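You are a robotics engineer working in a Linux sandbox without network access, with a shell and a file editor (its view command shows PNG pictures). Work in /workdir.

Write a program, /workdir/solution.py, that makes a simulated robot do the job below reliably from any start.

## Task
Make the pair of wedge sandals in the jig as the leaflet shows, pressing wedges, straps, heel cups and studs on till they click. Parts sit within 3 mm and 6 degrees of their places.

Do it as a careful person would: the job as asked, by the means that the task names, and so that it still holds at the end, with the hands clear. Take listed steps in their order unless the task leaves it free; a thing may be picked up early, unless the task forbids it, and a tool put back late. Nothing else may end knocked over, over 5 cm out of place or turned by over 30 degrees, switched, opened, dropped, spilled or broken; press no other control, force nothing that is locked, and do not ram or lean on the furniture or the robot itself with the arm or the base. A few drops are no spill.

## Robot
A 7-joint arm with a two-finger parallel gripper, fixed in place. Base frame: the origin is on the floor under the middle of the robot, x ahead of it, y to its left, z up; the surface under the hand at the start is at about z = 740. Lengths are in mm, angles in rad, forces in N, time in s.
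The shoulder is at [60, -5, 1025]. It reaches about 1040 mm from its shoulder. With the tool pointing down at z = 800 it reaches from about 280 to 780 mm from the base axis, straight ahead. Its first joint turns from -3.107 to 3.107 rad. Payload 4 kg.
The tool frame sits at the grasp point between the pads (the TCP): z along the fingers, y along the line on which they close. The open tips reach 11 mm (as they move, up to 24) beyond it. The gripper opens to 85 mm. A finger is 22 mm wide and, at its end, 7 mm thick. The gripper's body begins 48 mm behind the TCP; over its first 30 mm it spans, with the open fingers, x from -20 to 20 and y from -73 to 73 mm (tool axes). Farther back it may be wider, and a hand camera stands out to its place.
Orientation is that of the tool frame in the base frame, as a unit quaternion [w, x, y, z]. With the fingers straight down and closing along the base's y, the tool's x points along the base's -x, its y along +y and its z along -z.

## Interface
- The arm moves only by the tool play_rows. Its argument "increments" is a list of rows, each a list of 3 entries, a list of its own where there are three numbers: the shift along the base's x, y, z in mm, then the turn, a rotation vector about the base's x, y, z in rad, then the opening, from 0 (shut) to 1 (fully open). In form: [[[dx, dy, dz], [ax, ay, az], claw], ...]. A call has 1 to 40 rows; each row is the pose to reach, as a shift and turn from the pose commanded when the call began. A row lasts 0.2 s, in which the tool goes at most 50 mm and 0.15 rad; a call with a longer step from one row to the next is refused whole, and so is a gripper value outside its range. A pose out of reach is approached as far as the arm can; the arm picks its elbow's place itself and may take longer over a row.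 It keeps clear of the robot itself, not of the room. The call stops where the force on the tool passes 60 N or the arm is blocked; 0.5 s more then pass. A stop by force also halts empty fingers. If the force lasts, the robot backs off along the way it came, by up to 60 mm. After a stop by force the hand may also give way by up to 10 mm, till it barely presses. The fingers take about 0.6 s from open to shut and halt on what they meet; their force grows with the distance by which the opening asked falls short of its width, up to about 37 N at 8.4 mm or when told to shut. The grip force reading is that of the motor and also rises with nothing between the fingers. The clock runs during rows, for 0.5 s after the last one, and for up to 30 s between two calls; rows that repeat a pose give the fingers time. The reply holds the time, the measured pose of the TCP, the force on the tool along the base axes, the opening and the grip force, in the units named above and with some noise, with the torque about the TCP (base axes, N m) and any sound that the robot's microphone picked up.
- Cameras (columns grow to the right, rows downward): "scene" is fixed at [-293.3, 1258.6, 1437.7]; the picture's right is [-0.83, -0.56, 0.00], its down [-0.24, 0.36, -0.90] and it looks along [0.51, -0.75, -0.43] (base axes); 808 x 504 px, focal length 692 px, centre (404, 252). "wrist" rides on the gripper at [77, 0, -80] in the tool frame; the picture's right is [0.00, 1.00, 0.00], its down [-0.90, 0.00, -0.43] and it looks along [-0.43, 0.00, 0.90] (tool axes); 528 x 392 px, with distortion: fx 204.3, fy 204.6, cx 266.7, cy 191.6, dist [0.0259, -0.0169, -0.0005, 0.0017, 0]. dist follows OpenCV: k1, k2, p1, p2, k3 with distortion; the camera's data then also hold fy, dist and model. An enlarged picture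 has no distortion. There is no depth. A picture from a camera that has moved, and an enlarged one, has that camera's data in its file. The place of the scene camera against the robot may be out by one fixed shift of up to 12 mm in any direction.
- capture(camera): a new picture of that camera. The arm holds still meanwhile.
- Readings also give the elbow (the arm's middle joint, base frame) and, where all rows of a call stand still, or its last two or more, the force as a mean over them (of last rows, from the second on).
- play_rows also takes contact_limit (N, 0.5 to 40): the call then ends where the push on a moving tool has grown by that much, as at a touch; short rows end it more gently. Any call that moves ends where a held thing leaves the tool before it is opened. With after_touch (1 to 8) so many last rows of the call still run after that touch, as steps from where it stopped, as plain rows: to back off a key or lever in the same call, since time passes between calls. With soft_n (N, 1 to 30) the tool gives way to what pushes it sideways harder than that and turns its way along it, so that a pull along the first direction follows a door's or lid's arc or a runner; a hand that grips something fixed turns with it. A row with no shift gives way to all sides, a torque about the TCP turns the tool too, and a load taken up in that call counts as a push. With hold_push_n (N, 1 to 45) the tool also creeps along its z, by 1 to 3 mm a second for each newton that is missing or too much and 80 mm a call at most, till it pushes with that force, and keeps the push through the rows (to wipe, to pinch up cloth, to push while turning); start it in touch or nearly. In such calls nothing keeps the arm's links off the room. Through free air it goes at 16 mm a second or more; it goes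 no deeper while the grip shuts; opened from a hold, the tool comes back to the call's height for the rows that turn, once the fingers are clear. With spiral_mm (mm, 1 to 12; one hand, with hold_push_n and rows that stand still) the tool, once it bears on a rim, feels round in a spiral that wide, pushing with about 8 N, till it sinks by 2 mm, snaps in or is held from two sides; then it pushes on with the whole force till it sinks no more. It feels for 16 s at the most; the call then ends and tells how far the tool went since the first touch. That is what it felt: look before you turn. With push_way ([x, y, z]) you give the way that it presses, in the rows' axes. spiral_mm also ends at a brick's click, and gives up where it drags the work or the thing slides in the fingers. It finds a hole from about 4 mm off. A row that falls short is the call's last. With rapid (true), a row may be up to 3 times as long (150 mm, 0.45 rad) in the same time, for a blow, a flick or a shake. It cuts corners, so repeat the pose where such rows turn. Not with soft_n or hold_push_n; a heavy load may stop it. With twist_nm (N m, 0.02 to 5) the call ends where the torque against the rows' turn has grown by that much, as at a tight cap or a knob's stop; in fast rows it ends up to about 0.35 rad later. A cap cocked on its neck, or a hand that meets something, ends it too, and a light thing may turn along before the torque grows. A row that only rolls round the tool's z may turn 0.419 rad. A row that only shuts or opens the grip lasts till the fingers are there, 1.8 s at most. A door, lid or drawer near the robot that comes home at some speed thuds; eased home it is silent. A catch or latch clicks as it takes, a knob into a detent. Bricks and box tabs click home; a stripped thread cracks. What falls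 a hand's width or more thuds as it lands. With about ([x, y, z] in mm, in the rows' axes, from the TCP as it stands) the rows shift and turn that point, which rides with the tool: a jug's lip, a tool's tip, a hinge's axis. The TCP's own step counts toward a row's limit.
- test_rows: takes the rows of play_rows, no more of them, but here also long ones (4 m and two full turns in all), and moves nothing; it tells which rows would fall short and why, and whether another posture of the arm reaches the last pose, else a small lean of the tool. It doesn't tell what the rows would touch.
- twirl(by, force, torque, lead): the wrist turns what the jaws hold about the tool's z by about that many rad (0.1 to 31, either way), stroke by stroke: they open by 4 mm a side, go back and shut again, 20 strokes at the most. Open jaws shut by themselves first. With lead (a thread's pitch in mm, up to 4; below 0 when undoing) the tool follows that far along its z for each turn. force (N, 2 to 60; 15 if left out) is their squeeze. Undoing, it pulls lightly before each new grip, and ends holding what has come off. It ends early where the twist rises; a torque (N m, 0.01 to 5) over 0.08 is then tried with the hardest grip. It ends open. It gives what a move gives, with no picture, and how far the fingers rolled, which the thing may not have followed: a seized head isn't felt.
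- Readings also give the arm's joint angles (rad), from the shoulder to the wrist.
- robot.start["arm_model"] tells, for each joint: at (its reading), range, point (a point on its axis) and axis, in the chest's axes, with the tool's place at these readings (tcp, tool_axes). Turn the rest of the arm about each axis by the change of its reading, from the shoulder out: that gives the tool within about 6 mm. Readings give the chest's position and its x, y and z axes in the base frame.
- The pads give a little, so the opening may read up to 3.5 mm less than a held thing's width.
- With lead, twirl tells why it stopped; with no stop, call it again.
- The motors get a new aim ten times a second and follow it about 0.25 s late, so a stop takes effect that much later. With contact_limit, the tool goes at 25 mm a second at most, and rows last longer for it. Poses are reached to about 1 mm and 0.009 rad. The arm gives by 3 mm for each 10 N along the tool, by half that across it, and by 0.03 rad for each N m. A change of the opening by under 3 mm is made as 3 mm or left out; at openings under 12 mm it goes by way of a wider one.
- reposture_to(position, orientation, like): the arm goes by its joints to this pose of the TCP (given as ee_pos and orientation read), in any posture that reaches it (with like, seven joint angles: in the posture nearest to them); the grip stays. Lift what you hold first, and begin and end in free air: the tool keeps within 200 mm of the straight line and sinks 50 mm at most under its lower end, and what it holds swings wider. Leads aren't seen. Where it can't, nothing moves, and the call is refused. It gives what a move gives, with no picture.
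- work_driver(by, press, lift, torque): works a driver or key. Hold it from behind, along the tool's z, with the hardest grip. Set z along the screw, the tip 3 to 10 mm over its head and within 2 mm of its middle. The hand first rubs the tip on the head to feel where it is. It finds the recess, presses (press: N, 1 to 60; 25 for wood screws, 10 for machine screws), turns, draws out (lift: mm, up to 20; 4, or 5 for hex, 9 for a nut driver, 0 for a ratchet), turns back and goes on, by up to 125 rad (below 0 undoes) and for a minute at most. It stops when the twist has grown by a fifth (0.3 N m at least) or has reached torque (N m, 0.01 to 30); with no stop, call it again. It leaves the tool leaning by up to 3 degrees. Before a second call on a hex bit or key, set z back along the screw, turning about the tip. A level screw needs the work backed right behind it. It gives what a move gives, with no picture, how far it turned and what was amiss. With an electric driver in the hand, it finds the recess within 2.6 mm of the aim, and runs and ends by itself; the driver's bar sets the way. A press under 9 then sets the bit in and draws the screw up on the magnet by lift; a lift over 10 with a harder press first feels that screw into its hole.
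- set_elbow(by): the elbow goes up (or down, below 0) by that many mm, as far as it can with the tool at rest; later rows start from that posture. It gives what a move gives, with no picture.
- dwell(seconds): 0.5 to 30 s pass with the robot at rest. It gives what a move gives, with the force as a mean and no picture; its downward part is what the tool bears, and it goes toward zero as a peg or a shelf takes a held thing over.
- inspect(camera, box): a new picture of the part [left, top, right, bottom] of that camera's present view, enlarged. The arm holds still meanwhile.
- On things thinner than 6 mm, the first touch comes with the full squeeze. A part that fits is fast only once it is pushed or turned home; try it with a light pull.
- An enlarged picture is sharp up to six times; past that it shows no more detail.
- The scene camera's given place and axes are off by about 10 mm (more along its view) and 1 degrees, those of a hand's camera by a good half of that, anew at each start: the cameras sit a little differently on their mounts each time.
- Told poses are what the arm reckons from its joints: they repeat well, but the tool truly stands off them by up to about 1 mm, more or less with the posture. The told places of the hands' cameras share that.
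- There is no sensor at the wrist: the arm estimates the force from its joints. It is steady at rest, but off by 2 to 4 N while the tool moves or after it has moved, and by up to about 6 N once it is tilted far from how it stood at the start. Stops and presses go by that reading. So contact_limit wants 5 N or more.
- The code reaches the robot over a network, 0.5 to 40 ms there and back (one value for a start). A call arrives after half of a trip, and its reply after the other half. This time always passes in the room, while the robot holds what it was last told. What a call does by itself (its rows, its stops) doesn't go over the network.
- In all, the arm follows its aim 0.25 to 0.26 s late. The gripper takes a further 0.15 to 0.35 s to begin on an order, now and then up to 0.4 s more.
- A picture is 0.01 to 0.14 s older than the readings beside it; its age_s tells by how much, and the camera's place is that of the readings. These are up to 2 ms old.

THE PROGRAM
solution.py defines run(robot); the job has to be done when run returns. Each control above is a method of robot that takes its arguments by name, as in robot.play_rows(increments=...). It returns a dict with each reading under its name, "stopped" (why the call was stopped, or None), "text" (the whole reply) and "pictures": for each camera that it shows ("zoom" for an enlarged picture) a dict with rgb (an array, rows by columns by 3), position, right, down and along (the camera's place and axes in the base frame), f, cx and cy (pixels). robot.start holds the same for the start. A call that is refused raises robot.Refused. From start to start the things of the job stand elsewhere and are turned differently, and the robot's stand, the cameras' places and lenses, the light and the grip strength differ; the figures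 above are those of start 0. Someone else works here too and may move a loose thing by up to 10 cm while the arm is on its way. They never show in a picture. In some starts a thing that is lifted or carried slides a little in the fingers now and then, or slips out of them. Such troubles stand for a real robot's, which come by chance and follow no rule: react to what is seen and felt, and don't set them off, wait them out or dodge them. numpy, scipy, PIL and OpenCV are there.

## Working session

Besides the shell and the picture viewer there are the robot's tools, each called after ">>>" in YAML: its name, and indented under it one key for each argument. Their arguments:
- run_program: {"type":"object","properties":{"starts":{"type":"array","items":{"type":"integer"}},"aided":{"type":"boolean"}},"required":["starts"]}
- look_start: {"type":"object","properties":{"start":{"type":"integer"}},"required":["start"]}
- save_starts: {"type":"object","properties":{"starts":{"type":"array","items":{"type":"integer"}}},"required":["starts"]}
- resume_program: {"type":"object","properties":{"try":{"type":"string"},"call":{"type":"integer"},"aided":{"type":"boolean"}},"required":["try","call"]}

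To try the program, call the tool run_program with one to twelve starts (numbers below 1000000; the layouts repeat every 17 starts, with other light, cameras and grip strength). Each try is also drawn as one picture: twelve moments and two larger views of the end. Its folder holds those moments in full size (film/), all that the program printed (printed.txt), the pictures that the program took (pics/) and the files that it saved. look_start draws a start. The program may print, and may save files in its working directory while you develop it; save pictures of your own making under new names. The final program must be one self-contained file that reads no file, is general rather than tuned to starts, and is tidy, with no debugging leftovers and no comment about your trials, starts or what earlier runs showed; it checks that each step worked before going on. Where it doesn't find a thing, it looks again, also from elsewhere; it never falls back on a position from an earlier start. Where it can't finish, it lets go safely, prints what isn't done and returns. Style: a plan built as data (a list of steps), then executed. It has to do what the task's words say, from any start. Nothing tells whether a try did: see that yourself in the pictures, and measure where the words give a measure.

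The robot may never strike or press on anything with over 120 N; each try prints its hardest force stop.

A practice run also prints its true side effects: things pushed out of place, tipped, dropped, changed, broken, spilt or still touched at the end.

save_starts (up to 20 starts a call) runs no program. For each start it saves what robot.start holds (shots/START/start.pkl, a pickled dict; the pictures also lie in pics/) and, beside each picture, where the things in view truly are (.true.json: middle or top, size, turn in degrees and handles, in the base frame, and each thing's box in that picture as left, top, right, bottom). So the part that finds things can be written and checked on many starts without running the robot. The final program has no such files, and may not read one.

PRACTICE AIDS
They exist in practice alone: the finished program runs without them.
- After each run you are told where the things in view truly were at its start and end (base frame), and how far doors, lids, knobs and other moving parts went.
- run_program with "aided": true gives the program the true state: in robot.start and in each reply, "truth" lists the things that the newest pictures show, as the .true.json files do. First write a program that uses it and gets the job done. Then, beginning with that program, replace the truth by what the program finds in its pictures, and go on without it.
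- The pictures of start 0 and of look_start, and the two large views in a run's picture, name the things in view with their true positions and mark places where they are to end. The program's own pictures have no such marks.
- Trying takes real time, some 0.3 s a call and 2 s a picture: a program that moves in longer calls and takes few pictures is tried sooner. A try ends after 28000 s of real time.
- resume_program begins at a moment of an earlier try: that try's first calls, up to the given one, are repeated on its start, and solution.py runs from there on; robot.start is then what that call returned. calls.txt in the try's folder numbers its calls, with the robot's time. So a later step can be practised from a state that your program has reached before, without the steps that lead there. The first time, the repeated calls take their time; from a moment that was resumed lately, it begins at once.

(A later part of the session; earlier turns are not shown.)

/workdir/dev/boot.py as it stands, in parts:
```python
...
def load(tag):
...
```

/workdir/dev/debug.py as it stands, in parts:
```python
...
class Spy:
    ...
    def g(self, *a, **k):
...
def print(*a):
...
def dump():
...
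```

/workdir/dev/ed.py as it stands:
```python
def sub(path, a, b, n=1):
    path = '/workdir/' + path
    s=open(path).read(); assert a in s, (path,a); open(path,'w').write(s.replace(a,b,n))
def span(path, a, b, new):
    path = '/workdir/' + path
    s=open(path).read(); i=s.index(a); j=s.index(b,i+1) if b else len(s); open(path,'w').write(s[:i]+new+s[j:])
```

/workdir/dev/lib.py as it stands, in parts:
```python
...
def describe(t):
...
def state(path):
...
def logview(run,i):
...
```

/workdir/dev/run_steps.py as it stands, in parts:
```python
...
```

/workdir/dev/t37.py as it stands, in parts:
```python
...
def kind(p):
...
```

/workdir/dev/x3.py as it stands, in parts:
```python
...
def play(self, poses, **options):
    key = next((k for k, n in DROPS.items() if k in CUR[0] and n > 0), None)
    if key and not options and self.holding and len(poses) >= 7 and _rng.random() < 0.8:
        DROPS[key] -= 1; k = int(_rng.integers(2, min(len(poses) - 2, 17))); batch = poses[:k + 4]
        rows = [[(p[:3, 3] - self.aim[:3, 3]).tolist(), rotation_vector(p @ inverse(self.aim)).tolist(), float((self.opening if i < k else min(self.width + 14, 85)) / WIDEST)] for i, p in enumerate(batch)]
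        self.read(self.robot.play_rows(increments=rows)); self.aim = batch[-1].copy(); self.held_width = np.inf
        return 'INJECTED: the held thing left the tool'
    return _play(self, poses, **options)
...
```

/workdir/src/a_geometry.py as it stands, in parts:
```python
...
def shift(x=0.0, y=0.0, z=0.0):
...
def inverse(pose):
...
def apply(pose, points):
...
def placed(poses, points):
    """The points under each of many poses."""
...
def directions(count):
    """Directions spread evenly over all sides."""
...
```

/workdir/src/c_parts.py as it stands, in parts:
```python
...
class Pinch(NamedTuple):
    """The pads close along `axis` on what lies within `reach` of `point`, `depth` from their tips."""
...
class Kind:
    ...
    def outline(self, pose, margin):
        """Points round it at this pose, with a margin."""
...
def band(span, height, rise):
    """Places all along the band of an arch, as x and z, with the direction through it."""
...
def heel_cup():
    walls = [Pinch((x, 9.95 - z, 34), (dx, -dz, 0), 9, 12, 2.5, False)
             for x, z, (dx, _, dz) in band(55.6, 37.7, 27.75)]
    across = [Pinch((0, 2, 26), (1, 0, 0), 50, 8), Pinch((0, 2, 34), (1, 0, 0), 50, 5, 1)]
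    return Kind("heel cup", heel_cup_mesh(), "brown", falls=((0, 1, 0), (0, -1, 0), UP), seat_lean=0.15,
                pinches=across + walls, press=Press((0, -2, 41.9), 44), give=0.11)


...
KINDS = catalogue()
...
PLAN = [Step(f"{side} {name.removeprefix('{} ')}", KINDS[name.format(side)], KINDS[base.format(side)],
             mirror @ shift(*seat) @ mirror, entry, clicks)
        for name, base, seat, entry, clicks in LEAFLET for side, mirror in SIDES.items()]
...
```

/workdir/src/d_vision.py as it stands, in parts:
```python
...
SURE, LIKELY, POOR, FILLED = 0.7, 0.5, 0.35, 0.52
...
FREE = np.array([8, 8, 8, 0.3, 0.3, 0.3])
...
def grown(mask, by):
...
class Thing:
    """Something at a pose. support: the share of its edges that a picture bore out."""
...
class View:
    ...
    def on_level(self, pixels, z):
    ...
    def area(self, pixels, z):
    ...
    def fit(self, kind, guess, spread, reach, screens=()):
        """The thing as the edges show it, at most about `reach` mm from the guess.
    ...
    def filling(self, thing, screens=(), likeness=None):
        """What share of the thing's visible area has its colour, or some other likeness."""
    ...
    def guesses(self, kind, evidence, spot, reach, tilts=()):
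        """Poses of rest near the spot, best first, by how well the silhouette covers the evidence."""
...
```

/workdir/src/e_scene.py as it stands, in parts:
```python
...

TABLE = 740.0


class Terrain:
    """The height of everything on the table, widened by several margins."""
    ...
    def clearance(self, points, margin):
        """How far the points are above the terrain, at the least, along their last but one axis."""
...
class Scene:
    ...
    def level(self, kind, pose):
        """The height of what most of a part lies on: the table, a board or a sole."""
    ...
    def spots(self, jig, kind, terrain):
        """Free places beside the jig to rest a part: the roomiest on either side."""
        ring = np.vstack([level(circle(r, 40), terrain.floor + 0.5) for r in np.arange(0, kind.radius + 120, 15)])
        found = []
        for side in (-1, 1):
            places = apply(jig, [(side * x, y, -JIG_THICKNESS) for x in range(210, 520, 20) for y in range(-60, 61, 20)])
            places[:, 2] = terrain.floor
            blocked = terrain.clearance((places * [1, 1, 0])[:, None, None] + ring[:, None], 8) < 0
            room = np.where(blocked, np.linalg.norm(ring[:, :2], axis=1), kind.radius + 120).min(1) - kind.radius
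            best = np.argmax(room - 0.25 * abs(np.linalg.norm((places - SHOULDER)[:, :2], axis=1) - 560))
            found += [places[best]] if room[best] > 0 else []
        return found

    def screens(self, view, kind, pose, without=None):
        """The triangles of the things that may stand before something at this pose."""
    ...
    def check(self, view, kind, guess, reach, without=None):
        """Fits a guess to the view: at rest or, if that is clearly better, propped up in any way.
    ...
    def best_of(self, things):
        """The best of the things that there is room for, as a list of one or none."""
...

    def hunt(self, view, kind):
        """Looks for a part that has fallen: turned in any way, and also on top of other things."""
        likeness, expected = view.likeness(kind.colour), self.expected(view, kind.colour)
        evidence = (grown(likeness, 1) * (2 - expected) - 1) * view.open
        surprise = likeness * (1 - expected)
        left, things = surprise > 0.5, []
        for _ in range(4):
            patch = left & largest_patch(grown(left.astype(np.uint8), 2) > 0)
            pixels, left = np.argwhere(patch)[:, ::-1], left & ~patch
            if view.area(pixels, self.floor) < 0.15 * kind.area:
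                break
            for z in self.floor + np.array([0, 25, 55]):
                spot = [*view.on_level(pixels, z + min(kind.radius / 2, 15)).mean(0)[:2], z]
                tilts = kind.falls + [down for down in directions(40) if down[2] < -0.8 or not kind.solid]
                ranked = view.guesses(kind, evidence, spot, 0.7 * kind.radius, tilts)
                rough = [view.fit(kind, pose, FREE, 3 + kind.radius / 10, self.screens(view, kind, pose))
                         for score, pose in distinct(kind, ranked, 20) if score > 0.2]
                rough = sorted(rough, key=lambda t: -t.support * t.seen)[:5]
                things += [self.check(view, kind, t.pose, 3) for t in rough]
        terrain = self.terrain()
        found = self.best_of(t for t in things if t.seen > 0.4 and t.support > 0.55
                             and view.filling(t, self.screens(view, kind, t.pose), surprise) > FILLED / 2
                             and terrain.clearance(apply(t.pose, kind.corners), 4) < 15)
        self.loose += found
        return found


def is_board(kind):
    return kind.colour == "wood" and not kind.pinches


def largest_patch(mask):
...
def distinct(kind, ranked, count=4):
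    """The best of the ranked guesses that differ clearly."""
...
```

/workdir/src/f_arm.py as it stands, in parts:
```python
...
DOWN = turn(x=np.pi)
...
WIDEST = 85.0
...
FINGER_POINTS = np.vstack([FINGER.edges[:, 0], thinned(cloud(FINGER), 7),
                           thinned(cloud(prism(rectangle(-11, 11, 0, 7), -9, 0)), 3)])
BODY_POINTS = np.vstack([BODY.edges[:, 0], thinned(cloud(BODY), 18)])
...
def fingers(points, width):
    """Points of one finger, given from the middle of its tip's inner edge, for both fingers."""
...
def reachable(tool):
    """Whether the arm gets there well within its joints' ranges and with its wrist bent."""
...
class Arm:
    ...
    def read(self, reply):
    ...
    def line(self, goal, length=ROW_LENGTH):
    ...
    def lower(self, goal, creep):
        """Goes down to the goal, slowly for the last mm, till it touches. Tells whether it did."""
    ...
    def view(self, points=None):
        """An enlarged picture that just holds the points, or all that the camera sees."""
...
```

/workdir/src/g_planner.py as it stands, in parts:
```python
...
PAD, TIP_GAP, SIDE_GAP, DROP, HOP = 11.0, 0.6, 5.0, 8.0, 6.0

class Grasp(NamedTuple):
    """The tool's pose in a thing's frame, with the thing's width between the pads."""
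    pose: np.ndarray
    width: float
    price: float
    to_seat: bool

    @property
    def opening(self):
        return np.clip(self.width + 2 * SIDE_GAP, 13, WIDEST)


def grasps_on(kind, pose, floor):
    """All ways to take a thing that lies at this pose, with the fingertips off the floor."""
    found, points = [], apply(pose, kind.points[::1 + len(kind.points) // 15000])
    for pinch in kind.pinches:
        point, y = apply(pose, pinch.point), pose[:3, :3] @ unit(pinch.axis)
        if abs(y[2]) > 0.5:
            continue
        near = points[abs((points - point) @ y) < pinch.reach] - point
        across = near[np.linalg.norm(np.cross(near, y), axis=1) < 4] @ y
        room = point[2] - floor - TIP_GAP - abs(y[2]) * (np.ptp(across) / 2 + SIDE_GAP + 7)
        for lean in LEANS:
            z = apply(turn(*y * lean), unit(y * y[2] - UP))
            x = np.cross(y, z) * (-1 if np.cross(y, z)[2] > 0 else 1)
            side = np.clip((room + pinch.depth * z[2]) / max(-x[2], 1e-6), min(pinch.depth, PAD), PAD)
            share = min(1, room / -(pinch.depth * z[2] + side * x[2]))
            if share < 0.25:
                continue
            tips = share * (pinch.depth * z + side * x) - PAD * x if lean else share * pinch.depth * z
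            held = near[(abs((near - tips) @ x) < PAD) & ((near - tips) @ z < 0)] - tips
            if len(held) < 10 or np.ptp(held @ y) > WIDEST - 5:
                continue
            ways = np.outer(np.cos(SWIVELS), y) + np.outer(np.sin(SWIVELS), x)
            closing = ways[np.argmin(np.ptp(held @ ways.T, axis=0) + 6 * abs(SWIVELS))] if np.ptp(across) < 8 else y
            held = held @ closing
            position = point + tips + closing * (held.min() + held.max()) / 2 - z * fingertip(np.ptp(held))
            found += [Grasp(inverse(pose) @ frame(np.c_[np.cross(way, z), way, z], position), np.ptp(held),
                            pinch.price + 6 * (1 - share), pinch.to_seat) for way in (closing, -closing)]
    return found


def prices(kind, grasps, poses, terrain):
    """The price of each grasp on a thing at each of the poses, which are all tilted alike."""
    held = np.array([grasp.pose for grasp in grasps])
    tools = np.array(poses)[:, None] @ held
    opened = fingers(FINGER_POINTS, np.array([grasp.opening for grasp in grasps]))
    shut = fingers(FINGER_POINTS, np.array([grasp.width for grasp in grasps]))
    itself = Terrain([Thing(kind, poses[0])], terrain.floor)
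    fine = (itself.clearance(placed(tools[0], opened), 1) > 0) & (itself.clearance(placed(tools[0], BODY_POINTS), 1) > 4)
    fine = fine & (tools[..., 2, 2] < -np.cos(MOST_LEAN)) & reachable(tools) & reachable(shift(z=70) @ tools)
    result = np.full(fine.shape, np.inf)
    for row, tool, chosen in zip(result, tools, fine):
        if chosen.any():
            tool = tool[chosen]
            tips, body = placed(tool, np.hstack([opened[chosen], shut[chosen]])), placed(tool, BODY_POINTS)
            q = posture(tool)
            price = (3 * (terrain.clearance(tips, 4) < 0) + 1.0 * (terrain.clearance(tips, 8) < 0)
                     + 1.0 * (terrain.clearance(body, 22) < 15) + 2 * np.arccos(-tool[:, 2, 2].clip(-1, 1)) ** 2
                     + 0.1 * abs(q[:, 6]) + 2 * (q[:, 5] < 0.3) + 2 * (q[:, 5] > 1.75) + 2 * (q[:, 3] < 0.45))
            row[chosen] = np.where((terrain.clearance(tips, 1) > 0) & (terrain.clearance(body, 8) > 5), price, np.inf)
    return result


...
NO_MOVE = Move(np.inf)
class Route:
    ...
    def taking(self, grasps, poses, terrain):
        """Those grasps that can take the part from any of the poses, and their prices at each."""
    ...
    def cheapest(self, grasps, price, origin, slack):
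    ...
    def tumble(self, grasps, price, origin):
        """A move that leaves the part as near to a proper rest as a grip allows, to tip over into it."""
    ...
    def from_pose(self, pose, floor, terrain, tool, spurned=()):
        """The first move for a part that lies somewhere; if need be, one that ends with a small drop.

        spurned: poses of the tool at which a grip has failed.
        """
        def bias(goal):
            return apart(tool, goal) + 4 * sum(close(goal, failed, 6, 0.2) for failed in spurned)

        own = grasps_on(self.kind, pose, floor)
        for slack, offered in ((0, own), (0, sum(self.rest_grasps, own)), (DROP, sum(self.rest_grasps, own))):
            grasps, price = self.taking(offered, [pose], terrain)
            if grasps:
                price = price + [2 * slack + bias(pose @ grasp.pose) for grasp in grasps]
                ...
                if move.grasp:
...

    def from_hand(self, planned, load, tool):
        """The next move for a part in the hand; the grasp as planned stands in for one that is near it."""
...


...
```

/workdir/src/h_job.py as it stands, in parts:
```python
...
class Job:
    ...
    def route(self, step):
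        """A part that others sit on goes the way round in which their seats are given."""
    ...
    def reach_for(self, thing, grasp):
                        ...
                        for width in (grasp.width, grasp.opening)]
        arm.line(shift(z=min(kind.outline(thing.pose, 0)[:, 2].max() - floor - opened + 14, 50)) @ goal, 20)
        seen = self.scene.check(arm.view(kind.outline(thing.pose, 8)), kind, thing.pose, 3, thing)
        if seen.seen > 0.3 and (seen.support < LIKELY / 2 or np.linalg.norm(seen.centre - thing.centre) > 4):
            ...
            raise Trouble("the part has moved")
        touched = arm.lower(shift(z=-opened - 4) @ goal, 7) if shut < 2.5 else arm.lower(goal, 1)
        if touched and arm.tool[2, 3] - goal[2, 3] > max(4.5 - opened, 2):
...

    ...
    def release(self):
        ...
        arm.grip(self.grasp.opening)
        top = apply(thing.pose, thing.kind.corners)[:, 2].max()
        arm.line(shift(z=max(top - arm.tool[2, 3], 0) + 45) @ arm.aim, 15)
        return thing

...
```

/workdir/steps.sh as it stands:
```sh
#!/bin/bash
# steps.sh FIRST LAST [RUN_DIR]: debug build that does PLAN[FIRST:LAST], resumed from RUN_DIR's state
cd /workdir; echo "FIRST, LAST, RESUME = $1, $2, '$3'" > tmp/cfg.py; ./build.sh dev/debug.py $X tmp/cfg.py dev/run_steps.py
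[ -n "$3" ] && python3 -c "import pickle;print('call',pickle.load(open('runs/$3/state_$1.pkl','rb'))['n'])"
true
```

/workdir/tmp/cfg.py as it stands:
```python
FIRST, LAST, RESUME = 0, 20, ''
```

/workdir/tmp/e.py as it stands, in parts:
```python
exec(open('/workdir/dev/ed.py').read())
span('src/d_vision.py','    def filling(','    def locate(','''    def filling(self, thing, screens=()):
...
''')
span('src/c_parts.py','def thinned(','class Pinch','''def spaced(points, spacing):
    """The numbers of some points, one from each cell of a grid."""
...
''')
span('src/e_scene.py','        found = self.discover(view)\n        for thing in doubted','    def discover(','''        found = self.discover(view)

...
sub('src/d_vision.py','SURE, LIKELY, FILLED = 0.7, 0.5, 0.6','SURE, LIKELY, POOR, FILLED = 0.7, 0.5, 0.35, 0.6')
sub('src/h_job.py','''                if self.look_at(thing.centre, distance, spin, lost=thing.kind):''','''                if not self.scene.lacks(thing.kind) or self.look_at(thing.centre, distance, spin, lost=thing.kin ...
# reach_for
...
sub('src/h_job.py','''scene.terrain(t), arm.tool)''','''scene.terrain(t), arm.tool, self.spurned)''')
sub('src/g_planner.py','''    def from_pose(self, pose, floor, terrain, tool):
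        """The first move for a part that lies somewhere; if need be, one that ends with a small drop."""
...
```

View /workdir/tmp/a.png

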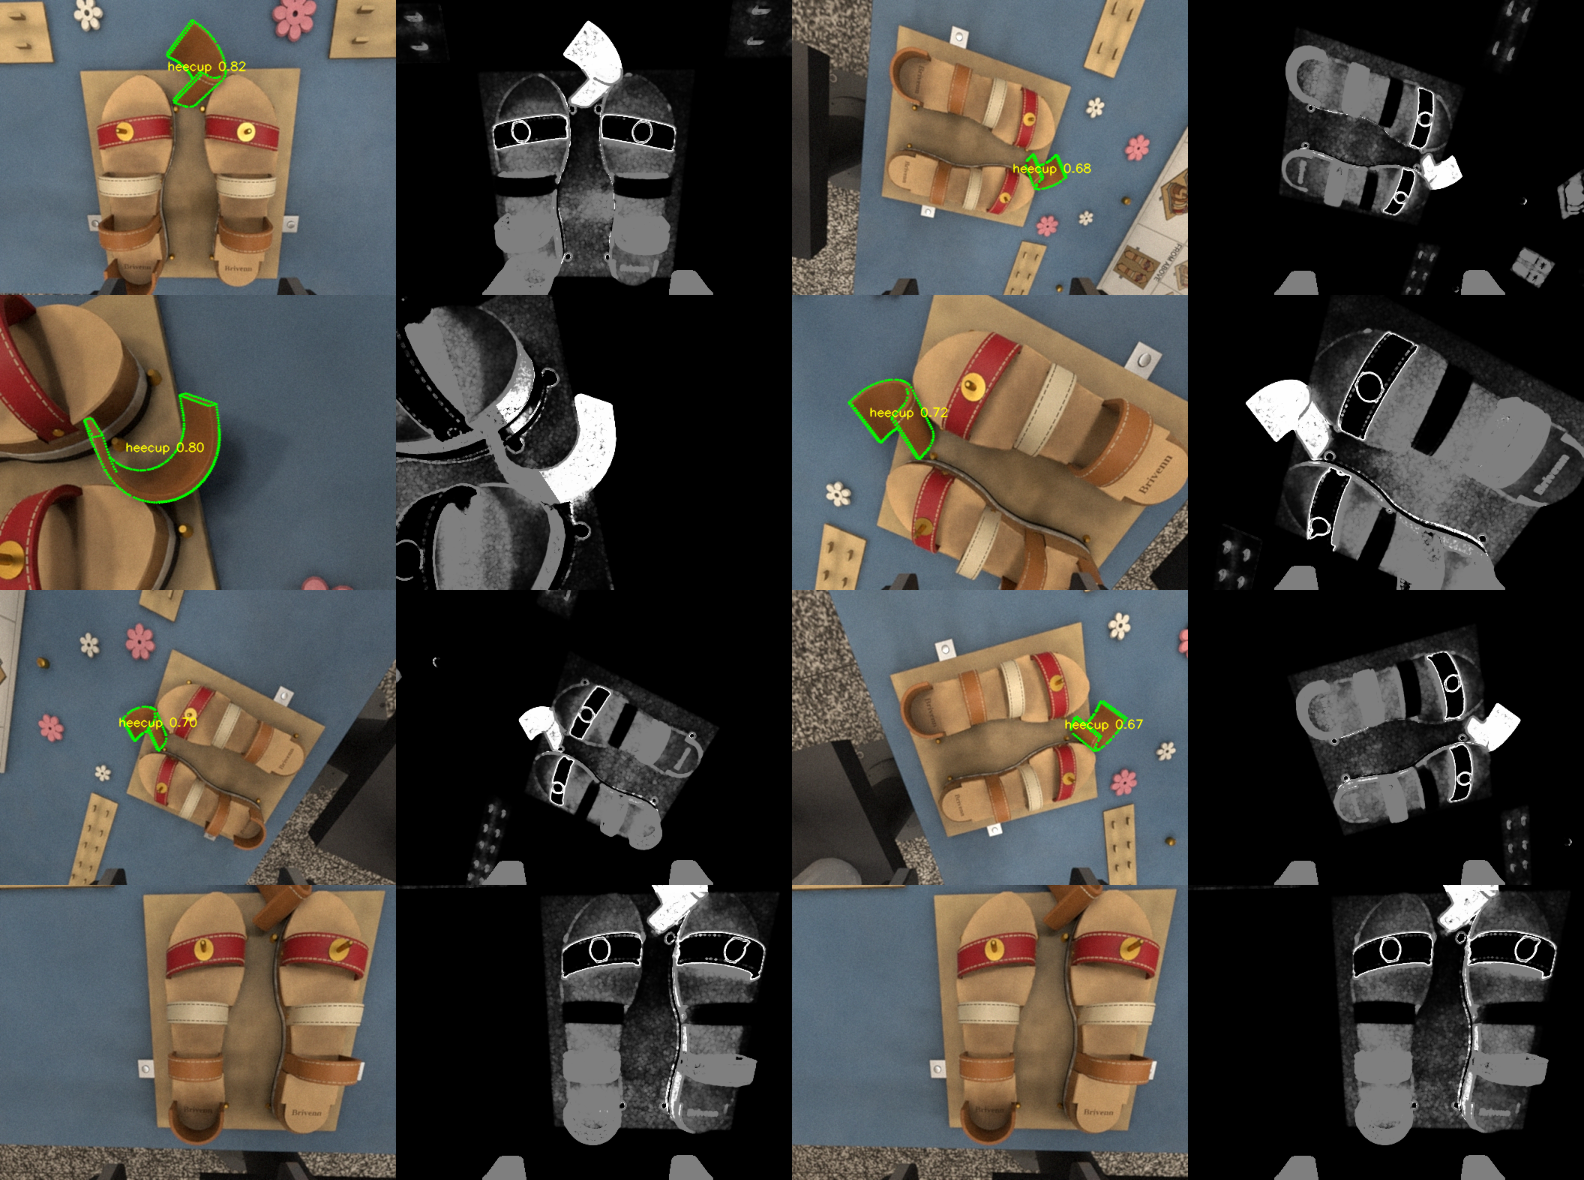

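```bash
cd /workdir && python3 - <<'E'
exec(open('dev/ed.py').read())
span('src/e_scene.py','    def hunt(self','def is_board','''    def hunt(self, view, kind):
        """Looks for a part that has fallen: turned in any way, and also on top of other things."""
        likeness, expected = view.likeness(kind.colour), self.expected(view, kind.colour)
        evidence = (grown(likeness, 1) * (2 - expected) - 1) * view.open
        surprise, terrain = likeness * (1 - expected), self.terrain()
        tilts = kind.falls + [down for down in directions(40) if down[2] < -0.8 or not kind.solid]
        left, things = surprise > 0.5, []
        for _ in range(4):
            patch = left & largest_patch(grown(left.astype(np.uint8), 2) > 0)
            pixels, left = np.argwhere(patch)[:, ::-1], left & ~patch
            if view.area(pixels, self.floor) < 0.15 * kind.area or self.best_of(t for t in things if t.support > SURE):
                break
            for z in self.floor + np.array([0, 25, 55]):
                spot = [*view.on_level(pixels, z + min(kind.radius / 2, 15)).mean(0)[:2], z]
                ranked = view.guesses(kind, evidence, spot, 0.7 * kind.radius, tilts)
                rough = [view.fit(kind, pose, FREE, 3 + kind.radius / 10, self.screens(view, kind, pose))
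                         for score, pose in distinct(kind, ranked, 20) if score > 0.2]
                rough = sorted(rough, key=lambda t: -t.support * t.seen)[:5]
                things += [t for t in (self.check(view, kind, guess.pose, 3) for guess in rough)
                           if t.seen > 0.4 and t.support > 0.55
                           and view.filling(t, self.screens(view, kind, t.pose), surprise) > FILLED / 2
                           and terrain.clearance(apply(t.pose, kind.corners), 4) < 15]
        found = self.best_of(things)
        self.loose += found
        return found


''')
E
python3 dev/t43.py 043_start37 18 "stud" 233 234 235 236 271 284 294 335
cat > dev/t44.py <<'E'
exec(open('/workdir/dev/lib.py').read())
def plan(run,i,view,name):
    j=state(f'runs/{run}/state_{i}.pkl'); sc=j.scene; K=KINDS[name]; v,e=logview(run,view); sc.loose=[t for t in sc.loose if t.kind is not K]; sc.upset.add(K)
    t=sc.hunt(v,K)[0]; r=j.route(PLAN[i]); m=r.from_pose(t.pose,sc.level(K,t.pose),sc.terrain(t),e['tool']); print(describe(t),m.price,m.grasp and (m.grasp.width,(t.pose@m.grasp.pose)[:3,2]))
    return j,t,r,e
if __name__=='__main__':
    plan('043_start33',13,127,'heel cup'); j,t,r,e=plan('043_start37',19,336,'stud')
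    print([describe(x) for x in j.scene.fixed[:3]]); box=j.scene.fixed[2]; print(apply(inverse(box.pose),t.centre))
E
python3 dev/t44.py
```

```text
233 7s ['stud             c=[ 802.5 -144.9  747.2] yaw=-79.7 tilt=90.0 sup=0.84 seen=0.94']
234 7s ['stud             c=[ 803.  -145.5  747.2] yaw=13.3 tilt=90.0 sup=0.81 seen=0.95']
236 7s ['stud             c=[ 802.6 -145.5  747.2] yaw=97.5 tilt=90.0 sup=0.85 seen=0.85']
235 7s ['stud             c=[ 802.8 -144.9  747.2] yaw=-81.1 tilt=90.0 sup=0.87 seen=0.91']
271 7s ['stud             c=[ 803.3 -144.7  747.2] yaw=15.8 tilt=90.0 sup=0.81 seen=0.93']
284 12s []
335 7s ['stud             c=[ 803.7 -144.8  747.2] yaw=16.0 tilt=90.0 sup=0.87 seen=0.83']
294 20s ['stud             c=[363.8 120.6 763.4] yaw=163.7 tilt=90.0 sup=0.67 seen=0.42']
heel cup         c=[529.  139.4 777.2] yaw=10.9 tilt=52.3 sup=0.80 seen=1.00 inf None
stud             c=[ 802.7 -144.8  747.2] yaw=-80.1 tilt=90.0 sup=0.87 seen=0.95 inf None
['jig              c=[458.  150.2 748.4] yaw=-90.0 tilt=0.0 sup=1.00 seen=1.00', 'leaflet          c=[882.2 235.1 872.1] yaw=-93.3 tilt=0.3 sup=1.00 seen=1.00', 'box              c=[ 901.3 -309.8  794.3] yaw=90.4 tilt=0.9 sup=1.00 seen=1.00']
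[165.48  98.26   8.71]
```

```bash
cd /workdir && cat > dev/t45.py <<'E'
exec(open('/workdir/dev/t44.py').read().split("if __name__")[0])
def why(j,t,r):
    sc=j.scene; K=t.kind; terrain=sc.terrain(t); gs=grasps_on(K,t.pose,sc.level(K,t.pose)); print(len(gs),'grasps, level',sc.level(K,t.pose))
    tools=np.array([t.pose@g.pose for g in gs]); op=fingers(FINGER_POINTS,np.array([g.opening for g in gs])); sh=fingers(FINGER_POINTS,np.array([g.width for g in gs]))
    me=Terrain([t],terrain.floor)
    C=dict(selff=me.clearance(placed(tools,op),1)>0,selfb=me.clearance(placed(tools,BODY_POINTS),1)>4,lean=tools[:,2,2]<-.5,reach=reachable(tools)&reachable(shift(z=70)@tools),tips=terrain.clearance(placed(tools,np.hstack([op,sh])),1)>0,body=terrain.clearance(placed(tools,BODY_POINTS),8)>5)
    for k,c in C.items(): print(k,c.sum(),'only blocker',(np.all([x for n,x in C.items() if n!=k],0)&~c).sum())
    ok=np.all(list(C.values()),0); print('all',ok.sum())
    return gs,C
if __name__=='__main__':
  for a in (('043_start33',13,127,'heel cup'),('043_start37',19,336,'stud')):
    j,t,r,e=plan(*a); gs,C=why(j,t,r); pickle.dump(t.pose,open(f'tmp/pose_{a[0]}.pkl','wb'))
E
python3 dev/t45.py; cat src/a_geometry.py | sed -n 1,100p
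```

```text
heel cup         c=[529.  139.4 777.2] yaw=10.9 tilt=52.3 sup=0.80 seen=1.00 inf None
176 grasps, level 749.8284607818259
selff 14 only blocker 85
selfb 176 only blocker 0
lean 176 only blocker 0
reach 154 only blocker 0
tips 94 only blocker 6
body 130 only blocker 0
all 0
stud             c=[ 802.7 -144.8  747.2] yaw=-80.1 tilt=90.0 sup=0.87 seen=0.95 inf None
44 grasps, level 739.7342425309747
selff 44 only blocker 0
selfb 36 only blocker 0
lean 44 only blocker 0
reach 15 only blocker 0
tips 0 only blocker 5
body 6 only blocker 0
all 0
"""Makes the pair of wedge sandals in the jig, in the order of the leaflet.

Every part is a small 3D model that is fitted to the edges in enlarged pictures of the
wrist camera. Lengths are in mm, angles in rad, poses are 4 x 4 matrices in the base frame.
"""
from collections import Counter
from contextlib import suppress
from copy import copy
from functools import cache
from typing import NamedTuple

import cv2
import numpy as np
from scipy import ndimage
from scipy.optimize import least_squares
from scipy.spatial import cKDTree
from scipy.spatial.transform import Rotation, Slerp

# ------------------------------------------------------------------------------ geometry

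UP = np.array([0.0, 0.0, 1.0])


def unit(v):
    v = np.asarray(v, float)
    return v / np.maximum(np.linalg.norm(v, axis=-1, keepdims=True), 1e-12)


def wrap(angle):
    return (angle + np.pi) % (2 * np.pi) - np.pi


def frame(rotation=None, position=(0, 0, 0)):
    pose = np.eye(4)
    if rotation is not None:
        pose[:3, :3] = rotation
    pose[:3, 3] = position
    return pose


def shift(x=0.0, y=0.0, z=0.0):
    return frame(None, (x, y, z))


def turn(x=0.0, y=0.0, z=0.0):
    return frame(cv2.Rodrigues(np.array([x, y, z], float))[0])


def nudge(step):
    """The pose for a shift (first three numbers) and a rotation vector (last three)."""
    return shift(*step[:3]) @ turn(*step[3:])


def inverse(pose):
    return frame(pose[:3, :3].T, -pose[:3, :3].T @ pose[:3, 3])


def apply(pose, points):
    return np.asarray(points, float) @ pose[:3, :3].T + pose[:3, 3]


def placed(poses, points):
    """The points under each of many poses."""
    return points @ poses[:, :3, :3].transpose(0, 2, 1) + poses[:, None, :3, 3]


def rotation_vector(pose):
    return Rotation.from_matrix(pose[:3, :3]).as_rotvec()


def difference(a, b):
    """Distance and angle between two poses."""
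    return np.linalg.norm(a[:3, 3] - b[:3, 3]), np.linalg.norm(rotation_vector(inverse(a) @ b))


def close(a, b, distance, angle):
    return bool(np.less(difference(a, b), (distance, angle)).all())


def between(a, b, share):
    step = inverse(a) @ b
    return a @ nudge(share * np.r_[step[:3, 3], rotation_vector(step)])


def heading(pose):
    return np.arctan2(pose[1, 0], pose[0, 0])


def align(a, b):
    """The shortest turn that takes direction a to direction b."""
    axis = np.cross(unit(a) + [1e-9, 0, 0], unit(b))
    return turn(*unit(axis) * np.arctan2(np.linalg.norm(axis), unit(a) @ unit(b)))


def directions(count):
    """Directions spread evenly over all sides."""
    z, angle = np.linspace(-1, 1, count), 2.4 * np.arange(count)
    return np.c_[np.sqrt(1 - z ** 2) * np.cos(angle), np.sqrt(1 - z ** 2) * np.sin(angle), z]
```

```bash
cd /workdir && python3 - <<'E'
exec(open('dev/ed.py').read())
span('src/g_planner.py','class Grasp','def grasps_on','''class Grasp(NamedTuple):
    """The tool's pose in a thing's frame, with the thing's width between the pads.

    gap: the room between each open finger and the thing.
    run_up: how far the fingers come and go along their own length, instead of straight down and up.
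    """
    pose: np.ndarray
    width: float
    price: float
    to_seat: bool
    gap: float = SIDE_GAP
    run_up: float = 0.0

    @property
    def opening(self):
        return np.clip(self.width + 2 * self.gap, 13, WIDEST)

    @property
    def start(self):
        return self.pose @ shift(z=-self.run_up)


''')
sub('src/g_planner.py','''def prices(kind''','''def awkward(kind, grasps):
    """Variants of the grasps for a thing that lies aslant or hemmed in."""
    def slides_on(grasp):
        itself = Terrain([Thing(kind, DOWN @ inverse(grasp.pose))], -1000.0)
        return itself.clearance(apply(DOWN, np.vstack([fingers(FINGER_POINTS, grasp.opening), BODY_POINTS])), 1) > 0

    narrow = [grasp._replace(gap=2.5, price=grasp.price + 4) for grasp in grasps if grasp.width > 8]
    return narrow + [grasp._replace(run_up=35.0, price=grasp.price + 4) for grasp in grasps if slides_on(grasp)]


def prices(kind''')
sub('src/g_planner.py','''    itself = Terrain([Thing(kind, poses[0])], terrain.floor)
    fine = (itself.clearance(placed(tools[0], opened), 1) > 0) & (itself.clearance(placed(tools[0], BODY_POINTS), 1) > 4)
''','''    itself, starts = Terrain([Thing(kind, poses[0])], terrain.floor), poses[0] @ [grasp.start for grasp in grasps]
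    fine = (itself.clearance(placed(starts, opened), 1) > 0) & (itself.clearance(placed(starts, BODY_POINTS), 1) > 4)
''')
span('src/g_planner.py','        own = grasps_on(self.kind, pose, floor)','    def from_hand','''        def offers():
            own = grasps_on(self.kind, pose, floor)
            yield 0, own
            yield 0, sum(self.rest_grasps, own)
            more = sum(self.rest_grasps, own) + awkward(self.kind, own)
            yield 0, more
            yield DROP, more

        for slack, offered in offers():
            grasps, price = self.taking(offered, [pose], terrain)
            if grasps:
                price = price + [2 * slack + bias(pose @ grasp.pose) for grasp in grasps]
                move = self.cheapest(grasps, price, pose, slack)
                if move.grasp:
                    return move
        return self.tumble(grasps, price, pose) if grasps else NO_MOVE

''')
sub('src/h_job.py','''        arm.line(shift(z=min(kind.outline(thing.pose, 0)[:, 2].max() - floor - opened + 14, 50)) @ goal, 20)
''','''        height = min(kind.outline(thing.pose, 0)[:, 2].max() - floor - opened + 14, 50)
        arm.line(shift(z=height) @ thing.pose @ grasp.start, 20)
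''')
sub('src/h_job.py','''        touched = arm.lower(shift(z=-opened - 4)''','''        if grasp.run_up:
            arm.line(thing.pose @ grasp.start, 8)
        touched = arm.lower(shift(z=-opened - 4)''')
sub('src/h_job.py','''        top = apply(thing.pose, thing.kind.corners)[:, 2].max()
''','''        if self.grasp.run_up:
            arm.line(arm.aim @ shift(z=-self.grasp.run_up), 8)
        top = apply(thing.pose, thing.kind.corners)[:, 2].max()
''')
sub('src/c_parts.py','''    walls = [Pinch((x, 9.95 - z, 34), (dx, -dz, 0), 9, 12, 2.5, False)
             for x, z, (dx, _, dz) in band(55.6, 37.7, 27.75)]''','''    walls = [Pinch((x, 9.95 - z, height), (dx, -dz, 0), 9, 12, 2.5, False)
             for x, z, (dx, _, dz) in band(55.6, 37.7, 27.75) for height in (34, 8)]''')
sub('src/e_scene.py','''            room = np.where(blocked, np.linalg.norm(ring[:, :2], axis=1), kind.radius + 120).min(1) - kind.radius
''','''            room = np.where(blocked, np.linalg.norm(ring[:, :2], axis=1), kind.radius + 120).min(1)
            room = np.minimum(room, apply(inverse(jig), places)[:, 1] + NEAR_EDGE) - kind.radius
''')
sub('src/e_scene.py','''TABLE = 740.0
''','''TABLE = 740.0
NEAR_EDGE = 150.0  # the table may end this far from the jig's middle, on the side of the heels
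''')
sub('src/e_scene.py','range(-60, 61, 20)','range(-60, 81, 20)')
E
cat > dev/t46.py <<'E'
exec(open('/workdir/dev/lib.py').read())
for run,i,name in (('043_start33',13,'heel cup'),('043_start37',19,'stud')):
    j=state(f'runs/{run}/state_{i}.pkl'); sc=j.scene; K=KINDS[name]; t=Thing(K,pickle.load(open(f'tmp/pose_{run}.pkl','rb'))); sc.loose=[x for x in sc.loose if x.kind is not K]+[t]
    t0=time.process_time(); r=j.route(PLAN[i]); m=r.from_pose(t.pose,sc.level(K,t.pose),sc.terrain(t),shift(450,0,950)@DOWN); print(describe(t),m.price,m.grasp and (m.grasp[1:],(t.pose@m.grasp.pose)[:3,2],m.goal), time.process_time()-t0)
    print([apply(inverse(j.jig.pose),s) for s in r.spots])
E
python3 dev/t46.py; cat dev/t21.py
```

```text
heel cup         c=[529.  139.4 777.2] yaw=10.9 tilt=52.3 sup=1.00 seen=1.00 11.577565583887969 ((np.float64(55.60000000000011), 5, True, 5.0, 35.0), array([-0.44,  0.64, -0.64]), array([[ -0.01,   1.  ,  -0.  , 320.45],
       [ -1.  ,  -0.01,   0.  ,  90.87],
       [  0.  ,   0.  ,   1.  , 792.45],
       [  0.  ,   0.  ,   0.  ,   1.  ]])) 1.9763922690000002
[array([-290.  ,    0.  ,  -10.18]), array([510.  ,  -0.  , -10.23])]
stud             c=[ 802.7 -144.8  747.2] yaw=-80.1 tilt=90.0 sup=1.00 seen=1.00 inf None 0.9039958609999998
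[array([-270.  ,   -0.  ,  -10.22]), array([510.  ,   0.  , -10.17])]
exec(open('/workdir/dev/lib.py').read())
j=state('runs/034_start16/state_6.pkl'); s=j.scene
s.loose=[t for t in s.loose]
for i in (6,8,10,12,18):
    j=state(f'runs/034_start16/state_{i}.pkl'); s=j.scene; step=PLAN[i]; k=step.kind
    for down in [*k.falls]+([UP] if k.tiny else []):
      for yaw,at in ((0,(430,-100)),(1.0,(620,-300)),(1.6,(400,450)),(4,(430,-100))):
        t0=time.time(); pose=k.standing(turn(z=yaw)@align(down,-UP),[*at,s.floor]); th=Thing(k,pose); s.loose.append(th); r=j.route(step); out=[]
        for hop in range(5):
            m=r.from_pose(pose,s.floor,s.terrain(th),shift(400,0,900)@DOWN)
            if not m.grasp: out.append('NONE'); break
            rest=k.resting(m.goal,s.floor); tip=np.degrees(difference(rest,m.goal)[1])
            low=apply(m.goal@m.grasp.pose,fingers(FINGER_POINTS,m.grasp.width))[:,2].min()-s.floor
            out.append(f"p{m.price:.0f} w{m.grasp.width:.0f} {np.degrees(np.arccos(-(pose@m.grasp.pose)[2,2].clip(-1,1))):.0f}>{np.degrees(np.arccos(-(m.goal@m.grasp.pose)[2,2].clip(-1,1))):.0f}"+(f" tip{tip:.0f}" if tip>1 else '')+(f" low{low:.0f}" if low<0 else ''))
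            if m.seats: break
            pose=rest
        s.loose.remove(th)
        print(k.name[:9],down,out,f'{time.time()-t0:.0f}s')
```

```bash
cd /workdir && python3 - <<'E'
exec(open('dev/ed.py').read())
sub('dev/x3.py','len(poses) >= 7 and _rng.random() < 0.8','len(poses) >= 6 and _rng.random() < (0.4 if "strap" in CUR[0] else 0.8)')
sub('dev/x3.py','''k = int(_rng.integers(2, min(len(poses) - 2, 17))); batch = poses[:k + 4]''','''k = int(_rng.integers(2, len(poses) - 2))
        if k > 16: _play(self, poses[:k - 12]); poses = poses[k - 12:]; k = 12
        batch = poses[:k + 4]''')
E
cat dev/x3.py | tail -14; echo "{'left outsole':1,'right midsole':1,'right wedge':1,'left toe':1,'right toe':1,'left narrow':1,'right narrow':1,'left instep':1,'right instep':1,'left heel':1,'right heel':1}" > tmp/drops.txt; X=dev/x3.py ./steps.sh 0 14
```

```text
# injected drops: DROPS maps a part of the step title to how many times it is dropped
DROPS = dict(eval(open('/workdir/tmp/drops.txt').read())); _play = Arm.play; _rng = np.random.default_rng(int.from_bytes(os.getcwd().encode()[-12:], 'little') % 2**32); CUR = ['']
_wrap(Job, 'do', lambda self, step: CUR.__setitem__(0, step.title))
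def play(self, poses, **options):
    key = next((k for k, n in DROPS.items() if k in CUR[0] and n > 0), None)
    if key and not options and self.holding and len(poses) >= 6 and _rng.random() < (0.4 if "strap" in CUR[0] else 0.8):
        DROPS[key] -= 1; k = int(_rng.integers(2, len(poses) - 2))
        if k > 16: _play(self, poses[:k - 12]); poses = poses[k - 12:]; k = 12
        batch = poses[:k + 4]
        rows = [[(p[:3, 3] - self.aim[:3, 3]).tolist(), rotation_vector(p @ inverse(self.aim)).tolist(), float((self.opening if i < k else min(self.width + 14, 85)) / WIDEST)] for i, p in enumerate(batch)]
        self.read(self.robot.play_rows(increments=rows)); self.aim = batch[-1].copy(); self.held_width = np.inf
        return 'INJECTED: the held thing left the tool'
    return _play(self, poses, **options)
Arm.play = play
2238 solution.py
```

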